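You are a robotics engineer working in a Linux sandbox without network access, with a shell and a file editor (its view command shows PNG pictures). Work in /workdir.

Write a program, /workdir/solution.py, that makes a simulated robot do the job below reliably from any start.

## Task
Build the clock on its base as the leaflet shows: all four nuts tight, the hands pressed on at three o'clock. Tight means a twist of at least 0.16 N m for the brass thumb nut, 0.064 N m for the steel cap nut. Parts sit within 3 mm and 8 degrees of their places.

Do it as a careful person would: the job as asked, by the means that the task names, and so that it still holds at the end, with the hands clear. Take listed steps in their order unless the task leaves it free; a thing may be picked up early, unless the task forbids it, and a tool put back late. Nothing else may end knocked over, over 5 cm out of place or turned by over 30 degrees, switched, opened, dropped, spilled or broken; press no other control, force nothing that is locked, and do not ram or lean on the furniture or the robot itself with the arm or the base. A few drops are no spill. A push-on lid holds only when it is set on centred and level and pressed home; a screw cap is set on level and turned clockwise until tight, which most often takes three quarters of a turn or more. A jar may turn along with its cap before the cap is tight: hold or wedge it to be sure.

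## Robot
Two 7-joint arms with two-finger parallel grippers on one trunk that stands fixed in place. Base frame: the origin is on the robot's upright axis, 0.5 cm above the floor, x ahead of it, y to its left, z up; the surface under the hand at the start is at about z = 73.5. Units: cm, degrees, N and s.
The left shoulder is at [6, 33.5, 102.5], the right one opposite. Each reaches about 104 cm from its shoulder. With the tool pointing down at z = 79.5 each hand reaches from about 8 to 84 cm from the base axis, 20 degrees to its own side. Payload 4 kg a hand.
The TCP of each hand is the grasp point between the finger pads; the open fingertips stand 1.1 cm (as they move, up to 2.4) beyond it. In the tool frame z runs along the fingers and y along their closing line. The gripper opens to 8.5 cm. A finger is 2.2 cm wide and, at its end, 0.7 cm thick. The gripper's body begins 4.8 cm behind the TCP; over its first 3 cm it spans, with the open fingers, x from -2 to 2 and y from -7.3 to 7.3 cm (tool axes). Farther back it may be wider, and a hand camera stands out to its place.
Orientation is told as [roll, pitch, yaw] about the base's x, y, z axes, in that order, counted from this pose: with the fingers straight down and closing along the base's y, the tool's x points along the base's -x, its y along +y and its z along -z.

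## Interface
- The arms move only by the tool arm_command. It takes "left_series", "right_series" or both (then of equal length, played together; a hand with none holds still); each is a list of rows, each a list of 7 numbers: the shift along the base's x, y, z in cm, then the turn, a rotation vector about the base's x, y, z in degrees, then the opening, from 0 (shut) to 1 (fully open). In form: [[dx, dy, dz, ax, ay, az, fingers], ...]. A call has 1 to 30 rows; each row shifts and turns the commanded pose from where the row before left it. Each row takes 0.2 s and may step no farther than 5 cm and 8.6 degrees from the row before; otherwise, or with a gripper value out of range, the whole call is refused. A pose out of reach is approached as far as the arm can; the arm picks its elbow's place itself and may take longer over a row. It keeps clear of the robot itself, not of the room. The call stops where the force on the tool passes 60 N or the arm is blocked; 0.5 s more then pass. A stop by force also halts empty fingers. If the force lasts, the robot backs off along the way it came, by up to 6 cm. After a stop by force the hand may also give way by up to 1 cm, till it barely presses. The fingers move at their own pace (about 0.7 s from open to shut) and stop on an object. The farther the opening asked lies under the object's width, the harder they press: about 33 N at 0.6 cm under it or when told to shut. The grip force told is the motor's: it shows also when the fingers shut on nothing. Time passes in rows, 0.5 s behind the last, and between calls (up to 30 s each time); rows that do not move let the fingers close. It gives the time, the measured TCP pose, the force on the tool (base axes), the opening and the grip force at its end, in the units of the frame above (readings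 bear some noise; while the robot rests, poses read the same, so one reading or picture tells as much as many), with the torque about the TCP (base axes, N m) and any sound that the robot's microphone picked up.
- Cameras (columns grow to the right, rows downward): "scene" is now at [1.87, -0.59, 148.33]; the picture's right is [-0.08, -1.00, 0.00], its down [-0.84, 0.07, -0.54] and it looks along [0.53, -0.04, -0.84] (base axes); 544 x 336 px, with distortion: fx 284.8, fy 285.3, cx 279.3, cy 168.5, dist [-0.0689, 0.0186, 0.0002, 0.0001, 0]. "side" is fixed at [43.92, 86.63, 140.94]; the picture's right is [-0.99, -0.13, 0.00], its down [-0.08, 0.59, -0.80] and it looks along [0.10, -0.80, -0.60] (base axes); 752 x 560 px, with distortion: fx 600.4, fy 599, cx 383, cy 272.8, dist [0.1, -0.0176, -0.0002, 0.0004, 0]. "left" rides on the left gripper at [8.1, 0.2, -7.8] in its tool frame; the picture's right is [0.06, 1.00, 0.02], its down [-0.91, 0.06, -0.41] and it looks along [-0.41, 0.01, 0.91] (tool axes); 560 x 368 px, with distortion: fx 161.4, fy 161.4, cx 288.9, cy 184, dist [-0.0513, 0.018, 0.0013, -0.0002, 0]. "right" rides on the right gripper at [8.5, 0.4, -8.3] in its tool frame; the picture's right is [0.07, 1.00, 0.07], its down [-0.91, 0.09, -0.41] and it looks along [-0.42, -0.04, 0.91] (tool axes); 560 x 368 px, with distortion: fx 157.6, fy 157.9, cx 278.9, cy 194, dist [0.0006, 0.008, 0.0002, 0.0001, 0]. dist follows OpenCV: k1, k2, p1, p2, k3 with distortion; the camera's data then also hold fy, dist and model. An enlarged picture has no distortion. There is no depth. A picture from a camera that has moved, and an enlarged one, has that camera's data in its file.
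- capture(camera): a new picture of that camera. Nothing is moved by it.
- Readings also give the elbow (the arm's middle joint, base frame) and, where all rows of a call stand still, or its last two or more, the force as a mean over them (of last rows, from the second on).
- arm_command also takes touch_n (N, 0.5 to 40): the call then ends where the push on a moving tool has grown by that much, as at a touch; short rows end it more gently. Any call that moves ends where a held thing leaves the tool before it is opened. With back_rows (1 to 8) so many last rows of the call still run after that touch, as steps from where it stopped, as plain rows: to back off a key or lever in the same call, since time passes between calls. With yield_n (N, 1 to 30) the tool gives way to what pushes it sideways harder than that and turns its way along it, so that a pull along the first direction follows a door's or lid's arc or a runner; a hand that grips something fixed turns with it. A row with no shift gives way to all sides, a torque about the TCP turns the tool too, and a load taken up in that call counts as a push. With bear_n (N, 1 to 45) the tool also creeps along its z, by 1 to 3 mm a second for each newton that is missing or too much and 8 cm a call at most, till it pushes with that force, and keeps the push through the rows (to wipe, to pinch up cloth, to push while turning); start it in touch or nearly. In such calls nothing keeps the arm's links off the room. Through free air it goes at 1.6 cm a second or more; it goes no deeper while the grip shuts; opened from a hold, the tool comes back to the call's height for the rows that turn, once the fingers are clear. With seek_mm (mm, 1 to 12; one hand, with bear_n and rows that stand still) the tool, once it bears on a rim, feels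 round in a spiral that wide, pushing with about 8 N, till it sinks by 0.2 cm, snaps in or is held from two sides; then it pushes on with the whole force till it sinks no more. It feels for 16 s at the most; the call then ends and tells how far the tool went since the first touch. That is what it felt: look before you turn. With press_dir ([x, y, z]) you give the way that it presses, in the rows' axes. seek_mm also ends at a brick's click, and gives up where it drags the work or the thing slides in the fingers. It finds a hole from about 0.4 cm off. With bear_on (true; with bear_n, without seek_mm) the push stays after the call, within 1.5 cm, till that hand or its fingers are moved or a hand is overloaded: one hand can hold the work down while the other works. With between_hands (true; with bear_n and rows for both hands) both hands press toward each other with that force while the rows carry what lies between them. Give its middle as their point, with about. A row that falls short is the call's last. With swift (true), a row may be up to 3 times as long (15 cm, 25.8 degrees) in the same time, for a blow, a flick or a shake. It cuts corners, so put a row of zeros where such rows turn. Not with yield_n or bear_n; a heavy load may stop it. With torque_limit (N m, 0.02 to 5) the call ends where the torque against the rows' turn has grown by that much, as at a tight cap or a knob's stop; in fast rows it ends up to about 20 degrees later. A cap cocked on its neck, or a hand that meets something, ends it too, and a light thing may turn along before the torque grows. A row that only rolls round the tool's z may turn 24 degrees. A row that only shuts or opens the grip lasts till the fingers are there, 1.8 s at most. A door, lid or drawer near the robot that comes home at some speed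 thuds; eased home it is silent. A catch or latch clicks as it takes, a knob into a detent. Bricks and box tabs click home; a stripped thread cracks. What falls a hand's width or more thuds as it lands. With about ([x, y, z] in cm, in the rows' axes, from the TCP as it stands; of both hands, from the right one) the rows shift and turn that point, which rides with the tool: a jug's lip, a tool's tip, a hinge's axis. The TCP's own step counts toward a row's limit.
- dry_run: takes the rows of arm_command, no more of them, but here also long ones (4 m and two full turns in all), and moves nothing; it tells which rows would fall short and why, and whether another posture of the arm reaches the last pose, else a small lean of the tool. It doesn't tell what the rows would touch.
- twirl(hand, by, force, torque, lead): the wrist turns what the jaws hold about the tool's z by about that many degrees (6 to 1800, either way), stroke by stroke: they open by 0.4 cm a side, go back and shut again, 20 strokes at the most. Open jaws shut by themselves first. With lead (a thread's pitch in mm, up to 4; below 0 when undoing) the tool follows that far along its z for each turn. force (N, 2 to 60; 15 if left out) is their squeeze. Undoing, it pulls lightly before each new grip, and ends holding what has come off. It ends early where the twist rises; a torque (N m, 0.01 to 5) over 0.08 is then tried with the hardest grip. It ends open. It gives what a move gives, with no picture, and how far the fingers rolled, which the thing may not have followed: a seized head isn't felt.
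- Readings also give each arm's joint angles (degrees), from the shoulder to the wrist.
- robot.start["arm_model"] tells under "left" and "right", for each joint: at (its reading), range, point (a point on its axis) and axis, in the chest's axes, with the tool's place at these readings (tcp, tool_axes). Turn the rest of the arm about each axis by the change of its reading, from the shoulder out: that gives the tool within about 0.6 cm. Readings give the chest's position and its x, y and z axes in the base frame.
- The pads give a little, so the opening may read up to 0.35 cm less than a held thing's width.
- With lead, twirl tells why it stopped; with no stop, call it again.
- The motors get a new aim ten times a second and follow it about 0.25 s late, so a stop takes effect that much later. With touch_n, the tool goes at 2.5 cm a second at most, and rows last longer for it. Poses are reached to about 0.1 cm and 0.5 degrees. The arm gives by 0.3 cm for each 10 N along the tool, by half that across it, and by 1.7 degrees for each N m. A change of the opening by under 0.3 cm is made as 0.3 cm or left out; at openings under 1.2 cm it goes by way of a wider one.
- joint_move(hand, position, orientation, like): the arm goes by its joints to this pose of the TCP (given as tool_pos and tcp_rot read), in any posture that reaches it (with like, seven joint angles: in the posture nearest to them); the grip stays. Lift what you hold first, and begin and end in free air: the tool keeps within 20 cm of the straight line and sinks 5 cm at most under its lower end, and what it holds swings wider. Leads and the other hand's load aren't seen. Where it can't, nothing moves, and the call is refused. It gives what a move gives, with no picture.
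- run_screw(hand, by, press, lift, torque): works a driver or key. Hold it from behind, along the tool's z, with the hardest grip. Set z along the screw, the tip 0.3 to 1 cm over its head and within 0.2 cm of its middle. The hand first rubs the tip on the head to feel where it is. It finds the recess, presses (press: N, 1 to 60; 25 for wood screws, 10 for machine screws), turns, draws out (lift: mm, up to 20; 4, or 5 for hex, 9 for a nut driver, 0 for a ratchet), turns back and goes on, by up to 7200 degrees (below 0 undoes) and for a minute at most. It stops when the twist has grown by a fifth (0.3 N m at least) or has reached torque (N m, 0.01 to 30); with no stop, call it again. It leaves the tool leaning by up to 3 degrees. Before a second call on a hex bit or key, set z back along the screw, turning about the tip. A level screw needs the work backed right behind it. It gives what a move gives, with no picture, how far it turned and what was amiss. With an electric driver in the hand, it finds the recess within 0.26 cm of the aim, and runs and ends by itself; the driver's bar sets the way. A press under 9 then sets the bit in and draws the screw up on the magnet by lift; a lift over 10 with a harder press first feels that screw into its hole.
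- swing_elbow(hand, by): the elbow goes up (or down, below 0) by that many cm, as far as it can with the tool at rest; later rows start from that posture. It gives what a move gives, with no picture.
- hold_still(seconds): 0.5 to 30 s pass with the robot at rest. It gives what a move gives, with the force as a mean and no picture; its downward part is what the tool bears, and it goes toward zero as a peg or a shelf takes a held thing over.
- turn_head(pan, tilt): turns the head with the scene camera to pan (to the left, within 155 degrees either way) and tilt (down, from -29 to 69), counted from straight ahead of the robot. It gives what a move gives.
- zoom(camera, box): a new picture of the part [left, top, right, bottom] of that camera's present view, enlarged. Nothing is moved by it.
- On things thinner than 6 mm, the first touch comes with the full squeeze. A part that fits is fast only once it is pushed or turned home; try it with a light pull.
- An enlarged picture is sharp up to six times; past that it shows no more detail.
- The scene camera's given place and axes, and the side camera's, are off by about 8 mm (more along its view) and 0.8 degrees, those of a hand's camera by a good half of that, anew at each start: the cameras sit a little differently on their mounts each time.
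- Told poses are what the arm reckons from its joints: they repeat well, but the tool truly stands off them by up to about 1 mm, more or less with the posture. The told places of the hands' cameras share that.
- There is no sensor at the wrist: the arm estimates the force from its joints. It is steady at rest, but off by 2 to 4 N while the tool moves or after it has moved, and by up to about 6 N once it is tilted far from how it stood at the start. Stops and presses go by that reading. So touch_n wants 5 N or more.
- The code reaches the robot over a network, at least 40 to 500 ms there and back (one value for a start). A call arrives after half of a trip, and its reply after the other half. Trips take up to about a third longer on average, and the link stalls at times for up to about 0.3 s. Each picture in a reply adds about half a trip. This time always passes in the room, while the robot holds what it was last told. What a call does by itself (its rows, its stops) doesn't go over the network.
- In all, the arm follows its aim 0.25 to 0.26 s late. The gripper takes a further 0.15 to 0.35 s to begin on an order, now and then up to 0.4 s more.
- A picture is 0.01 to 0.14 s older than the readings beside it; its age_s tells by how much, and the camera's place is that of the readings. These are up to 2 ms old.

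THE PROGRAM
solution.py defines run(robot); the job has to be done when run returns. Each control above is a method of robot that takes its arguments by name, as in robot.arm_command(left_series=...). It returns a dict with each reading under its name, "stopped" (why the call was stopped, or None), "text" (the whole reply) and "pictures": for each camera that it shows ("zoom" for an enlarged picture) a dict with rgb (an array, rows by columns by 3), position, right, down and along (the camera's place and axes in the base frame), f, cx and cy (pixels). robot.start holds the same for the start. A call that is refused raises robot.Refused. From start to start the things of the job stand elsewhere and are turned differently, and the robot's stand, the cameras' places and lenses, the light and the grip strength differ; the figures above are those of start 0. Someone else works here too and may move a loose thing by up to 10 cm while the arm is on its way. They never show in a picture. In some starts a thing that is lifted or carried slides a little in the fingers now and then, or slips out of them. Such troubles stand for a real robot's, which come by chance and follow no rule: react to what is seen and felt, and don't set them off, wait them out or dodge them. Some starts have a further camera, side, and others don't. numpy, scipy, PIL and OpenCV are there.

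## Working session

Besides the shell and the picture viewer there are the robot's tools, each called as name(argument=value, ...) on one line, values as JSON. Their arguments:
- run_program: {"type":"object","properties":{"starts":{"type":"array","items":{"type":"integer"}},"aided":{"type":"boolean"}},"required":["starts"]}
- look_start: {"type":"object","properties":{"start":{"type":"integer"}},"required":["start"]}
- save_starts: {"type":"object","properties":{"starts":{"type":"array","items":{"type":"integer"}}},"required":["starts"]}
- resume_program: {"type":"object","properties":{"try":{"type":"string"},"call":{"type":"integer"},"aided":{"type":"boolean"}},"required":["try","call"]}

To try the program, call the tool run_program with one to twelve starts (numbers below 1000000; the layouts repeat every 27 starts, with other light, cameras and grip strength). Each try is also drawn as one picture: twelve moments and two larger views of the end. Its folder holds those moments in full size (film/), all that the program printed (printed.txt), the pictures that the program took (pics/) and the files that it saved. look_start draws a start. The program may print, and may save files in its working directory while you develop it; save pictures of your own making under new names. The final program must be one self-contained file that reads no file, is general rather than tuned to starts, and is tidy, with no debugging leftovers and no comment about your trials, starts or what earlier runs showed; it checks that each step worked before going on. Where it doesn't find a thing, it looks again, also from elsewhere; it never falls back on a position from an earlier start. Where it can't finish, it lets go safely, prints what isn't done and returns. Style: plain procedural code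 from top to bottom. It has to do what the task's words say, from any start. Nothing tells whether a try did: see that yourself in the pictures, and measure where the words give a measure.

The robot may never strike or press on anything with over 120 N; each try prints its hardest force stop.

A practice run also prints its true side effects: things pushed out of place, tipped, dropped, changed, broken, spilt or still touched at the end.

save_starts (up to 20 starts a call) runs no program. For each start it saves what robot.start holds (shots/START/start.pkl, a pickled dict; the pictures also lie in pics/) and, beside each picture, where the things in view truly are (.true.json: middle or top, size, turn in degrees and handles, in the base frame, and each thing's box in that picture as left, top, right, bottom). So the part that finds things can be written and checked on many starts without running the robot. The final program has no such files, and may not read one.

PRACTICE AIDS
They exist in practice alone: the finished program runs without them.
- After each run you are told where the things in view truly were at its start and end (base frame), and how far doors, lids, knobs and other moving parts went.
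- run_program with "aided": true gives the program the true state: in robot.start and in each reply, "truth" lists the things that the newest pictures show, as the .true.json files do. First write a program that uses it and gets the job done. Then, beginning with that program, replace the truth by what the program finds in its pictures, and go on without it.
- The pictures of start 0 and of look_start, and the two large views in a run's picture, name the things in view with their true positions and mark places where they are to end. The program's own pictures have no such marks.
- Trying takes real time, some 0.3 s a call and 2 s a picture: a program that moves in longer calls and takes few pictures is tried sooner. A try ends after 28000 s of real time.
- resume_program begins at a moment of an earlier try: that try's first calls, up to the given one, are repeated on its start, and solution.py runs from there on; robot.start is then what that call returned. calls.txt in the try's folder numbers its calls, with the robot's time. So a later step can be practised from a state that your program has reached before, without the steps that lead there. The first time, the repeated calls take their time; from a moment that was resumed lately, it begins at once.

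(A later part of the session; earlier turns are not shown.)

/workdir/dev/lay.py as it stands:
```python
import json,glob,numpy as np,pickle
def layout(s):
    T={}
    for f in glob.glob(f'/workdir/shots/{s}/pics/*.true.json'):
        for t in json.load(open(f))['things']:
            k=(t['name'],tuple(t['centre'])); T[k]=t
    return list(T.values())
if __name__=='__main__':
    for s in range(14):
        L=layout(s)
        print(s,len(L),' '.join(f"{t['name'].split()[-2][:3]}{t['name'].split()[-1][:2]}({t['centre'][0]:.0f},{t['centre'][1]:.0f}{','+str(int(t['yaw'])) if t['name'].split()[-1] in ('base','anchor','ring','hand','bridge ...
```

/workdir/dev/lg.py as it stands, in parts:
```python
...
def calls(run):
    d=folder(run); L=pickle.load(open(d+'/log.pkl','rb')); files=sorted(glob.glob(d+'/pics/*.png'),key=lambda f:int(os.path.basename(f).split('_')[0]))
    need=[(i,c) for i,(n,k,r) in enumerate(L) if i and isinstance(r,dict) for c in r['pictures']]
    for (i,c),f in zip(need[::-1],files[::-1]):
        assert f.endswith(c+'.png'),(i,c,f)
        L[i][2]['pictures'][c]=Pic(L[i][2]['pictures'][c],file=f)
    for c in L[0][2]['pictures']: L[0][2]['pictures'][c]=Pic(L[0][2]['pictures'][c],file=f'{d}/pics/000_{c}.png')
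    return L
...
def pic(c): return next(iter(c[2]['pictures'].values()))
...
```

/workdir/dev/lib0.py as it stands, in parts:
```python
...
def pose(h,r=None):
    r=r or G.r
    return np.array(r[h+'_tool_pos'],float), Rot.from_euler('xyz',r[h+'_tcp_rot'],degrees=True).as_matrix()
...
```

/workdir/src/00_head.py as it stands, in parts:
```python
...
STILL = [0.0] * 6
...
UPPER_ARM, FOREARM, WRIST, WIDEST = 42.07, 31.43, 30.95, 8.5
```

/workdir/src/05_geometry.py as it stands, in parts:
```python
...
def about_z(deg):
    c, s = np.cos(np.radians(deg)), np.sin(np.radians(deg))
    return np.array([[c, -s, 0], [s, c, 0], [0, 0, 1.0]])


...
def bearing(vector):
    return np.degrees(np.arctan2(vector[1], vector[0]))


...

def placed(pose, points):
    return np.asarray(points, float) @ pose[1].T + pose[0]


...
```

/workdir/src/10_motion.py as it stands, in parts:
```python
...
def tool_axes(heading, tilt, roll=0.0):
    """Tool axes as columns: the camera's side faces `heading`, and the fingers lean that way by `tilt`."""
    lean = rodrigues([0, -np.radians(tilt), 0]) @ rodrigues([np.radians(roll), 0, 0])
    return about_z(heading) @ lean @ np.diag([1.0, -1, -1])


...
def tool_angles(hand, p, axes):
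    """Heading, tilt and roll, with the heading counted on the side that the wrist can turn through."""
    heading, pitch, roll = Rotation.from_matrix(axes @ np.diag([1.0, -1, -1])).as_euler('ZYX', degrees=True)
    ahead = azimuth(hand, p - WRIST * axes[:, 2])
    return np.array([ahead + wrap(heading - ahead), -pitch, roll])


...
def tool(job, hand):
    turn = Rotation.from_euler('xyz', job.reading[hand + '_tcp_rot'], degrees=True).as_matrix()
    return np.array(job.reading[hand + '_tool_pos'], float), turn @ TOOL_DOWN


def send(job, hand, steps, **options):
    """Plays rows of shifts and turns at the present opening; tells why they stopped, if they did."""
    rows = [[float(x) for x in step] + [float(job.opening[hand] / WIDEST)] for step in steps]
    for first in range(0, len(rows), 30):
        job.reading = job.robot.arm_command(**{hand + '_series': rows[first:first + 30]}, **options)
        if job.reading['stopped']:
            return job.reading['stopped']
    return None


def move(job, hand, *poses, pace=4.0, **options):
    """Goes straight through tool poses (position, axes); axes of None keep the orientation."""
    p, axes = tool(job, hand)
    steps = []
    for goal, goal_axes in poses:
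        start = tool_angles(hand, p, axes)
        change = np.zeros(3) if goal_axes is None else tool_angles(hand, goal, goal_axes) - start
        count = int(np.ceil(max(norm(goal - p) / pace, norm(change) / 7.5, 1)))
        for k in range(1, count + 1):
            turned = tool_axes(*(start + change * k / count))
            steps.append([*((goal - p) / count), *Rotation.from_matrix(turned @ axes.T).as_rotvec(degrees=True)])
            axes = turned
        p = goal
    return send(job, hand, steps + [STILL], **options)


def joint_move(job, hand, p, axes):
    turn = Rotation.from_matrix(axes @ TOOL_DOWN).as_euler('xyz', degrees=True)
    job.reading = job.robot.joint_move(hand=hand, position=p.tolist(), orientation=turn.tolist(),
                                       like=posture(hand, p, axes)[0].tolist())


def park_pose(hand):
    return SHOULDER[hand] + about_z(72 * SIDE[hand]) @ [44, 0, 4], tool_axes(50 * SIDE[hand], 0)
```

```bash
cd /workdir && python3 dev/lay.py; python3 - <<'E'
import sys; sys.path.insert(0,'/workdir/dev')
from env import *
L=calls('12_28')
i=[i for i,c in enumerate(L) if c[0]=='capture' and c[1]['camera']=='left'][0]
for j in (i,i+1,i+2):
    print(L[j][1],{k:v for k,v in pic(L[j]).items()}, list(L[j][2].keys()))
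print(L[i-1][2]['text'])
print(L[3][2]['truth'][0])
E
```

```text
0 16 blaan(35,13,121) brabr(38,-14,102) thunu(44,-23) thunu(52,-29) thunu(43,-38) cenwh(63,44) cloba(52,-5,92) clobe(44,42) thiwh(74,34) diari(62,-36,-105) minha(34,-40,64) houha(66,-51,-35) houwh(28,-23) sprba(48,21) capnu(43,30) escwh(40,20)
1 16 blaan(85,21,101) brabr(52,9,-73) thunu(76,51) thunu(51,-20) thunu(62,-29) cenwh(62,54) cloba(67,14,-73) clobe(58,-22) thiwh(45,14) diari(76,-18,-68) minha(90,-28,-114) houha(56,-28,113) houwh(46,2) sprba(47,35) capnu(46,43) escwh(54,51)
2 16 blaan(60,-27,-47) brabr(54,-12,71) thunu(61,-42) thunu(67,39) thunu(52,-31) cenwh(79,10) cloba(74,-15,-86) clobe(58,9) thiwh(90,22) diari(76,-40,-95) minha(77,-52,-85) houha(58,-53,17) houwh(70,10) sprba(60,24) capnu(54,-34) escwh(78,22)
3 16 blaan(49,-34,-52) brabr(55,-4,94) thunu(55,42) thunu(54,-29) thunu(50,-16) cenwh(73,42) cloba(74,-4,-103) clobe(55,28) thiwh(74,26) diari(67,-34,-91) minha(65,-55,-95) houha(52,-42,-31) houwh(46,-29) sprba(59,15) capnu(48,1) escwh(83,34)
4 16 blaan(58,-0,77) brabr(52,20,-83) thunu(48,8) thunu(40,53) thunu(57,-7) cenwh(75,54) cloba(65,19,-78) clobe(51,-8) thiwh(45,45) diari(77,-6,17) minha(63,-23,-25) houha(57,-14,-4) houwh(44,22) sprba(54,42) capnu(55,59) escwh(77,39)
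5 16 blaan(54,-38,95) brabr(54,-9,81) thunu(55,-27) thunu(50,-28) thunu(60,-47) cenwh(88,19) cloba(78,-10,-112) clobe(71,19) thiwh(66,32) diari(73,-36,-85) minha(46,-49,67) houha(62,-38,84) houwh(75,37) sprba(62,20) capnu(55,8) escwh(58,28)
6 16 blaan(56,62,-40) brabr(47,10,96) thunu(63,-9) thunu(63,-18) thunu(38,42) cenwh(62,42) cloba(66,13,-68) clobe(43,51) thiwh(61,35) diari(80,-13,-86) minha(79,-28,-154) houha(62,-32,31) houwh(55,-18) sprba(50,36) capnu(49,-15) escwh(69,54)
7 16 blaan(65,-22,116) brabr(57,10,108) thunu(55,36) thunu(47,44) thunu(66,-2) cenwh(65,56) cloba(73,15,-64) clobe(51,28) thiwh(76,51) diari(84,-13,-39) minha(90,-32,11) houha(64,-29,-64) houwh(68,-15) sprba(42,55) capnu(67,-7) escwh(56,53)
8 16 blaan(57,-31,42) brabr(46,-1,98) thunu(52,-22) thunu(62,-23) thunu(61,37) cenwh(51,36) cloba(66,-2,-68) clobe(55,20) thiwh(77,40) diari(85,-26,11) minha(70,-48,47) houha(54,-47,98) houwh(45,26) sprba(47,-35) capnu(78,12) escwh(68,43)
9 16 blaan(60,2,75) brabr(53,16,97) thunu(45,26) thunu(47,32) thunu(54,-21) cenwh(61,58) cloba(67,21,-69) clobe(49,71) thiwh(76,41) diari(72,-8,-52) minha(74,-20,-63) houha(54,-30,-161) houwh(57,-8) sprba(52,52) capnu(59,5) escwh(76,59)
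10 16 blaan(54,-40,-33) brabr(49,-6,-84) thunu(47,-20) thunu(54,-30) thunu(44,-35) cenwh(88,25) cloba(71,-6,-83) clobe(62,22) thiwh(76,18) diari(68,-35,-69) minha(66,-48,68) houha(44,-52,-170) houwh(55,34) sprba(69,46) capnu(52,10) escwh(66,39)
11 16 blaan(92,20,117) brabr(52,-7,65) thunu(51,-33) thunu(47,-30) thunu(42,-40) cenwh(56,32) cloba(66,-10,-103) clobe(55,16) thiwh(66,17) diari(63,-34,7) minha(52,-46,-90) houha(60,-49,-101) houwh(44,-8) sprba(75,38) capnu(52,-27) escwh(49,18)
12 16 blaan(44,47,-118) brabr(52,12,109) thunu(83,46) thunu(58,-13) thunu(56,-23) cenwh(58,33) cloba(67,9,-79) clobe(48,1) thiwh(72,32) diari(73,-14,-58) minha(87,-31,115) houha(66,-31,-124) houwh(53,46) sprba(47,36) capnu(55,-15) escwh(63,44)
13 16 blaan(51,-11,164) brabr(50,9,82) thunu(71,48) thunu(47,-18) thunu(60,-30) cenwh(55,37) cloba(69,4,-98) clobe(54,-21) thiwh(74,38) diari(73,-26,-172) minha(44,-36,-33) houha(73,-40,-10) houwh(62,45) sprba(63,25) capnu(86,36) escwh(54,27)
{'camera': 'left'} {'position': array([ 66.65,  13.52, 102.65]), 'right': array([ 0.979, -0.198,  0.042]), 'down': array([-0.198, -0.896,  0.398]), 'along': array([-0.041, -0.398, -0.916]), 'f': 163.8, 'cx': 270.5, 'cy': 186.8, 'fy': 163.6, 'dist': array([-0.007,  0.003,  0.002, -0.001,  0.   ]), 'model': 'radial', 'age_s': 0.028, 'file': '/workdir/runs/012_start28/pics/032_left.png'} ['stopped', 'text', 'taken', 'truth', 'pictures']
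{'camera': 'left', 'box': [127, 20, 407, 204]} {'position': array([ 66.65,  13.51, 102.64]), 'right': array([ 0.979, -0.198,  0.042]), 'down': array([-0.198, -0.896,  0.398]), 'along': array([-0.041, -0.398, -0.916]), 'f': 324.4, 'cx': 286.3, 'cy': 334.9, 'age_s': 0.021, 'file': '/workdir/runs/012_start28/pics/033_zoom.png'} ['stopped', 'text', '1.98 times; it has an f, cx and cy of its own', 'truth', 'pictures']
{'camera': 'left', 'box': [256, 151, 349, 212]} {'position': array([ 66.64,  13.52, 102.64]), 'right': array([ 0.979, -0.198,  0.042]), 'down': array([-0.198, -0.896,  0.398]), 'along': array([-0.041, -0.398, -0.916]), 'f': 983.5, 'cx': 87.0, 'cy': 217.1, 'age_s': 0.038, 'file': '/workdir/runs/012_start28/pics/034_zoom.png'} ['stopped', 'text', '6.00 times; it has an f, cx and cy of its own', 'truth', 'pictures']
time: 22.8
left_tool_pos: [66.18, 6.47, 94.33]
left_tcp_rot: [0.1, 5.0, -97.6]
left_force: [-1.6, -1.2, -0.7]
left_moment: [0.09, -0.1, 0.09]
left_opening: 8.53
left_grasp_force: 0.1
left_joint angles: [22.5, 57.3, -13.1, 34.0, 15.7, 91.3, -112.2]
left_elbow: [38.9, 20.0, 125.29]
right_tool_pos: [19.6, -75.17, 106.51]
right_tcp_rot: [0.1, 0.2, 130.0]
right_force: [0.5, -0.2, 1.8]
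right_moment: [-0.13, -0.06, -0.06]
right_opening: 8.53
right_grasp_force: 0.1
right_joint angles: [-69.5, 18.1, 4.0, 81.1, -1.2, 80.6, 23.4]
right_elbow: [10.11, -45.5, 142.48]
left joints allow a turn about the tool's z of: [300.0, -70.0]
chest position: [-0.0, -0.0, 102.5]
chest axes: [[1.0, -0.0001, 0.0], [0.0001, 1.0, 0.0], [0.0, 0.0, 1.0]]
head pan, tilt: [5.7, 50.8]
{'name': 'clock base', 'centre': [67.3, 13.9, 79.6], 'size': [29.0, 17.5, 12.6], 'yaw': -73.0, 'tilt': 0, 'foot_top_z': [73.3, 85.9]}
```

```bash
cd /workdir && python3 - <<'E'
import re
s=open('src/10_motion.py').read()
a=s.index('def send('); b=s.index('def joint_move(')
s=s[:a]+'''def send(job, hand, steps, **options):
    """Plays rows of shifts and turns at the present opening; tells why they stopped, if they did."""
    rows = [[float(x) for x in step] + [float(job.opening[hand] / WIDEST)] for step in steps]
    for first in range(0, len(rows), 30):
        job.reading = job.robot.arm_command(**{hand + '_series': rows[first:first + 30]}, **options)
        if job.reading['stopped'] or 'out of reach' in job.reading['text']:
            return job.reading['stopped'] or 'out of reach'
    return None


def grip(job, hand, opening):
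    job.opening[hand] = min(opening, WIDEST)
    send(job, hand, [STILL])
    return job.reading[hand + '_opening']


def path(hand, start, goal, pace=4.5):
    """Tool poses, a row apart, that lead from one pose to another while the wrist goes straight over the table."""
    first, last = tool_angles(hand, *start), tool_angles(hand, *goal)

    def at(part):
        axes = tool_axes(*(first + part * (last - first)))
        swing = WRIST * (axes - (1 - part) * start[1] - part * goal[1])[:, 2] * [1, 1, 0]
        return start[0] + part * (goal[0] - start[0]) + swing, axes

    length = 10 * norm(np.diff([at(part)[0] for part in np.linspace(0, 1, 11)], axis=0), axis=1).max()
    count = int(max(length / pace, norm(last - first) / 8)) + 1
    return [at(k / count) for k in range(1, count + 1)]


def rows_through(poses):
    return [[*(b[0] - a[0]), *Rotation.from_matrix(b[1] @ a[1].T).as_rotvec(degrees=True)]
            for a, b in zip(poses, poses[1:])]


def move(job, hand, *goals, pace=4.5, **options):
    poses = [tool(job, hand)]
    for goal in goals:
        poses += path(hand, poses[-1], goal, pace)
    return send(job, hand, rows_through(poses) + [STILL], **options)


def lift(job, hand, height, pace=1.5, **options):
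    """Moves the tool straight up, or down below zero."""
    count = int(abs(height) / pace) + 1
    return send(job, hand, [[0, 0, height / count, 0, 0, 0]] * count + [STILL], **options)


'''+s[b:]
open('src/10_motion.py','w').write(s)
s=open('src/05_geometry.py').read()
s=s.replace('''def placed(pose, points):''','''def shifted(pose, shift):
    return pose[0] + shift, pose[1]


def turned(pose, deg):
    return pose[0], about_z(deg) @ pose[1]


def upright(pose):
    return pose[0], about_z(bearing(pose[1][:, 0]))


def placed(pose, points):''')
open('src/05_geometry.py','w').write(s)
E
grep -n "out of reach" -r runs/012_start3*/printed.txt | head -3; grep -h "stopped\|heard\|left the\|torque grew" runs/00[7-9]*/printed.txt runs/01[01]*/printed.txt | cut -c1-260 | sort | uniq -c | sort -rn | head; python3 dev/lg.py 12_33 13-27 4 0.5
```

```text
runs/012_start31/printed.txt:12:      #89 ['right hand out of reach, approached as far as the arm can: row 5 (row 5: joint 4 at its end (1 is at the shoul']
runs/012_start32/printed.txt:4:      #35 ['left hand out of reach, approached as far as the arm can: row 2 (row 2: joint 4 at its end (1 is at the should']
runs/012_start32/printed.txt:8:      #55 ['left hand out of reach, approached as far as the arm can: row 3 (row 3: joint 4 at its end (1 is at the should']
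      4 ["stopped in row 4 (right hand): the force on the tool changed by as much as was asked; the commanded pose now lies on the row's line, as far along as the tool got"]
      2 ['stopped in row 3 (right hand): the torque grew by the amount asked; the commanded pose is now the measured one']
      2 ['heard: snap', "stopped in row 4 (right hand): the force on the tool changed by as much as was asked; the commanded pose now lies on the row's line, as far along as the tool got"]
      2 ["stopped in row 9 (left hand): the force on the tool changed by as much as was asked; the commanded pose now lies on the row's line, as far along as the tool got"]
      2 ["stopped in row 7 (right hand): the force on the tool changed by as much as was asked; the commanded pose now lies on the row's line, as far along as the tool got"]
      2 ["stopped in row 6 (right hand): the force on the tool changed by as much as was asked; the commanded pose now lies on the row's line, as far along as the tool got"]
      1 down t 99.4 [52.17, -4.64, 85.99] [-0.3, -0.1, 92.3] F [-1.0, -2.7, 0.6] M [0.05, -0.19, 0.07] op 1.16 27.5 stop: stopped in row 24 (left hand): the force on the tool changed by as much as was asked; the commanded pose now lies on the row's line, as far along 
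      1 down t 59.1 [52.28, -4.87, 87.59] [0.0, 0.1, -88.2] F [-0.5, 0.3, -1.5] M [0.09, -0.15, 0.22] op 2.21 32.3 stop: stopped in row 7 (right hand): the force on the tool changed by as much as was asked; the commanded pose now lies on the row's line, as far along a
      1 down t 56.8 [52.28, -9.18, 81.11] [-0.6, 0.4, 92.2] F [2.4, -5.3, -0.3] M [-0.05, -0.15, 0.08] op 5.4 27.9 stop: stopped in row 5 (left hand): the force on the tool changed by as much as was asked; the commanded pose now lies on the row's line, as far along as
      1 down t 279.5 [51.83, 6.95, 84.81] [-0.2, 0.0, -19.9] F [-0.6, -0.7, 0.1] M [0.04, -0.04, 0.24] op 2.27 32.8 stop: stopped in row 7 (right hand): the force on the tool changed by as much as was asked; the commanded pose now lies on the row's line, as far along 
```

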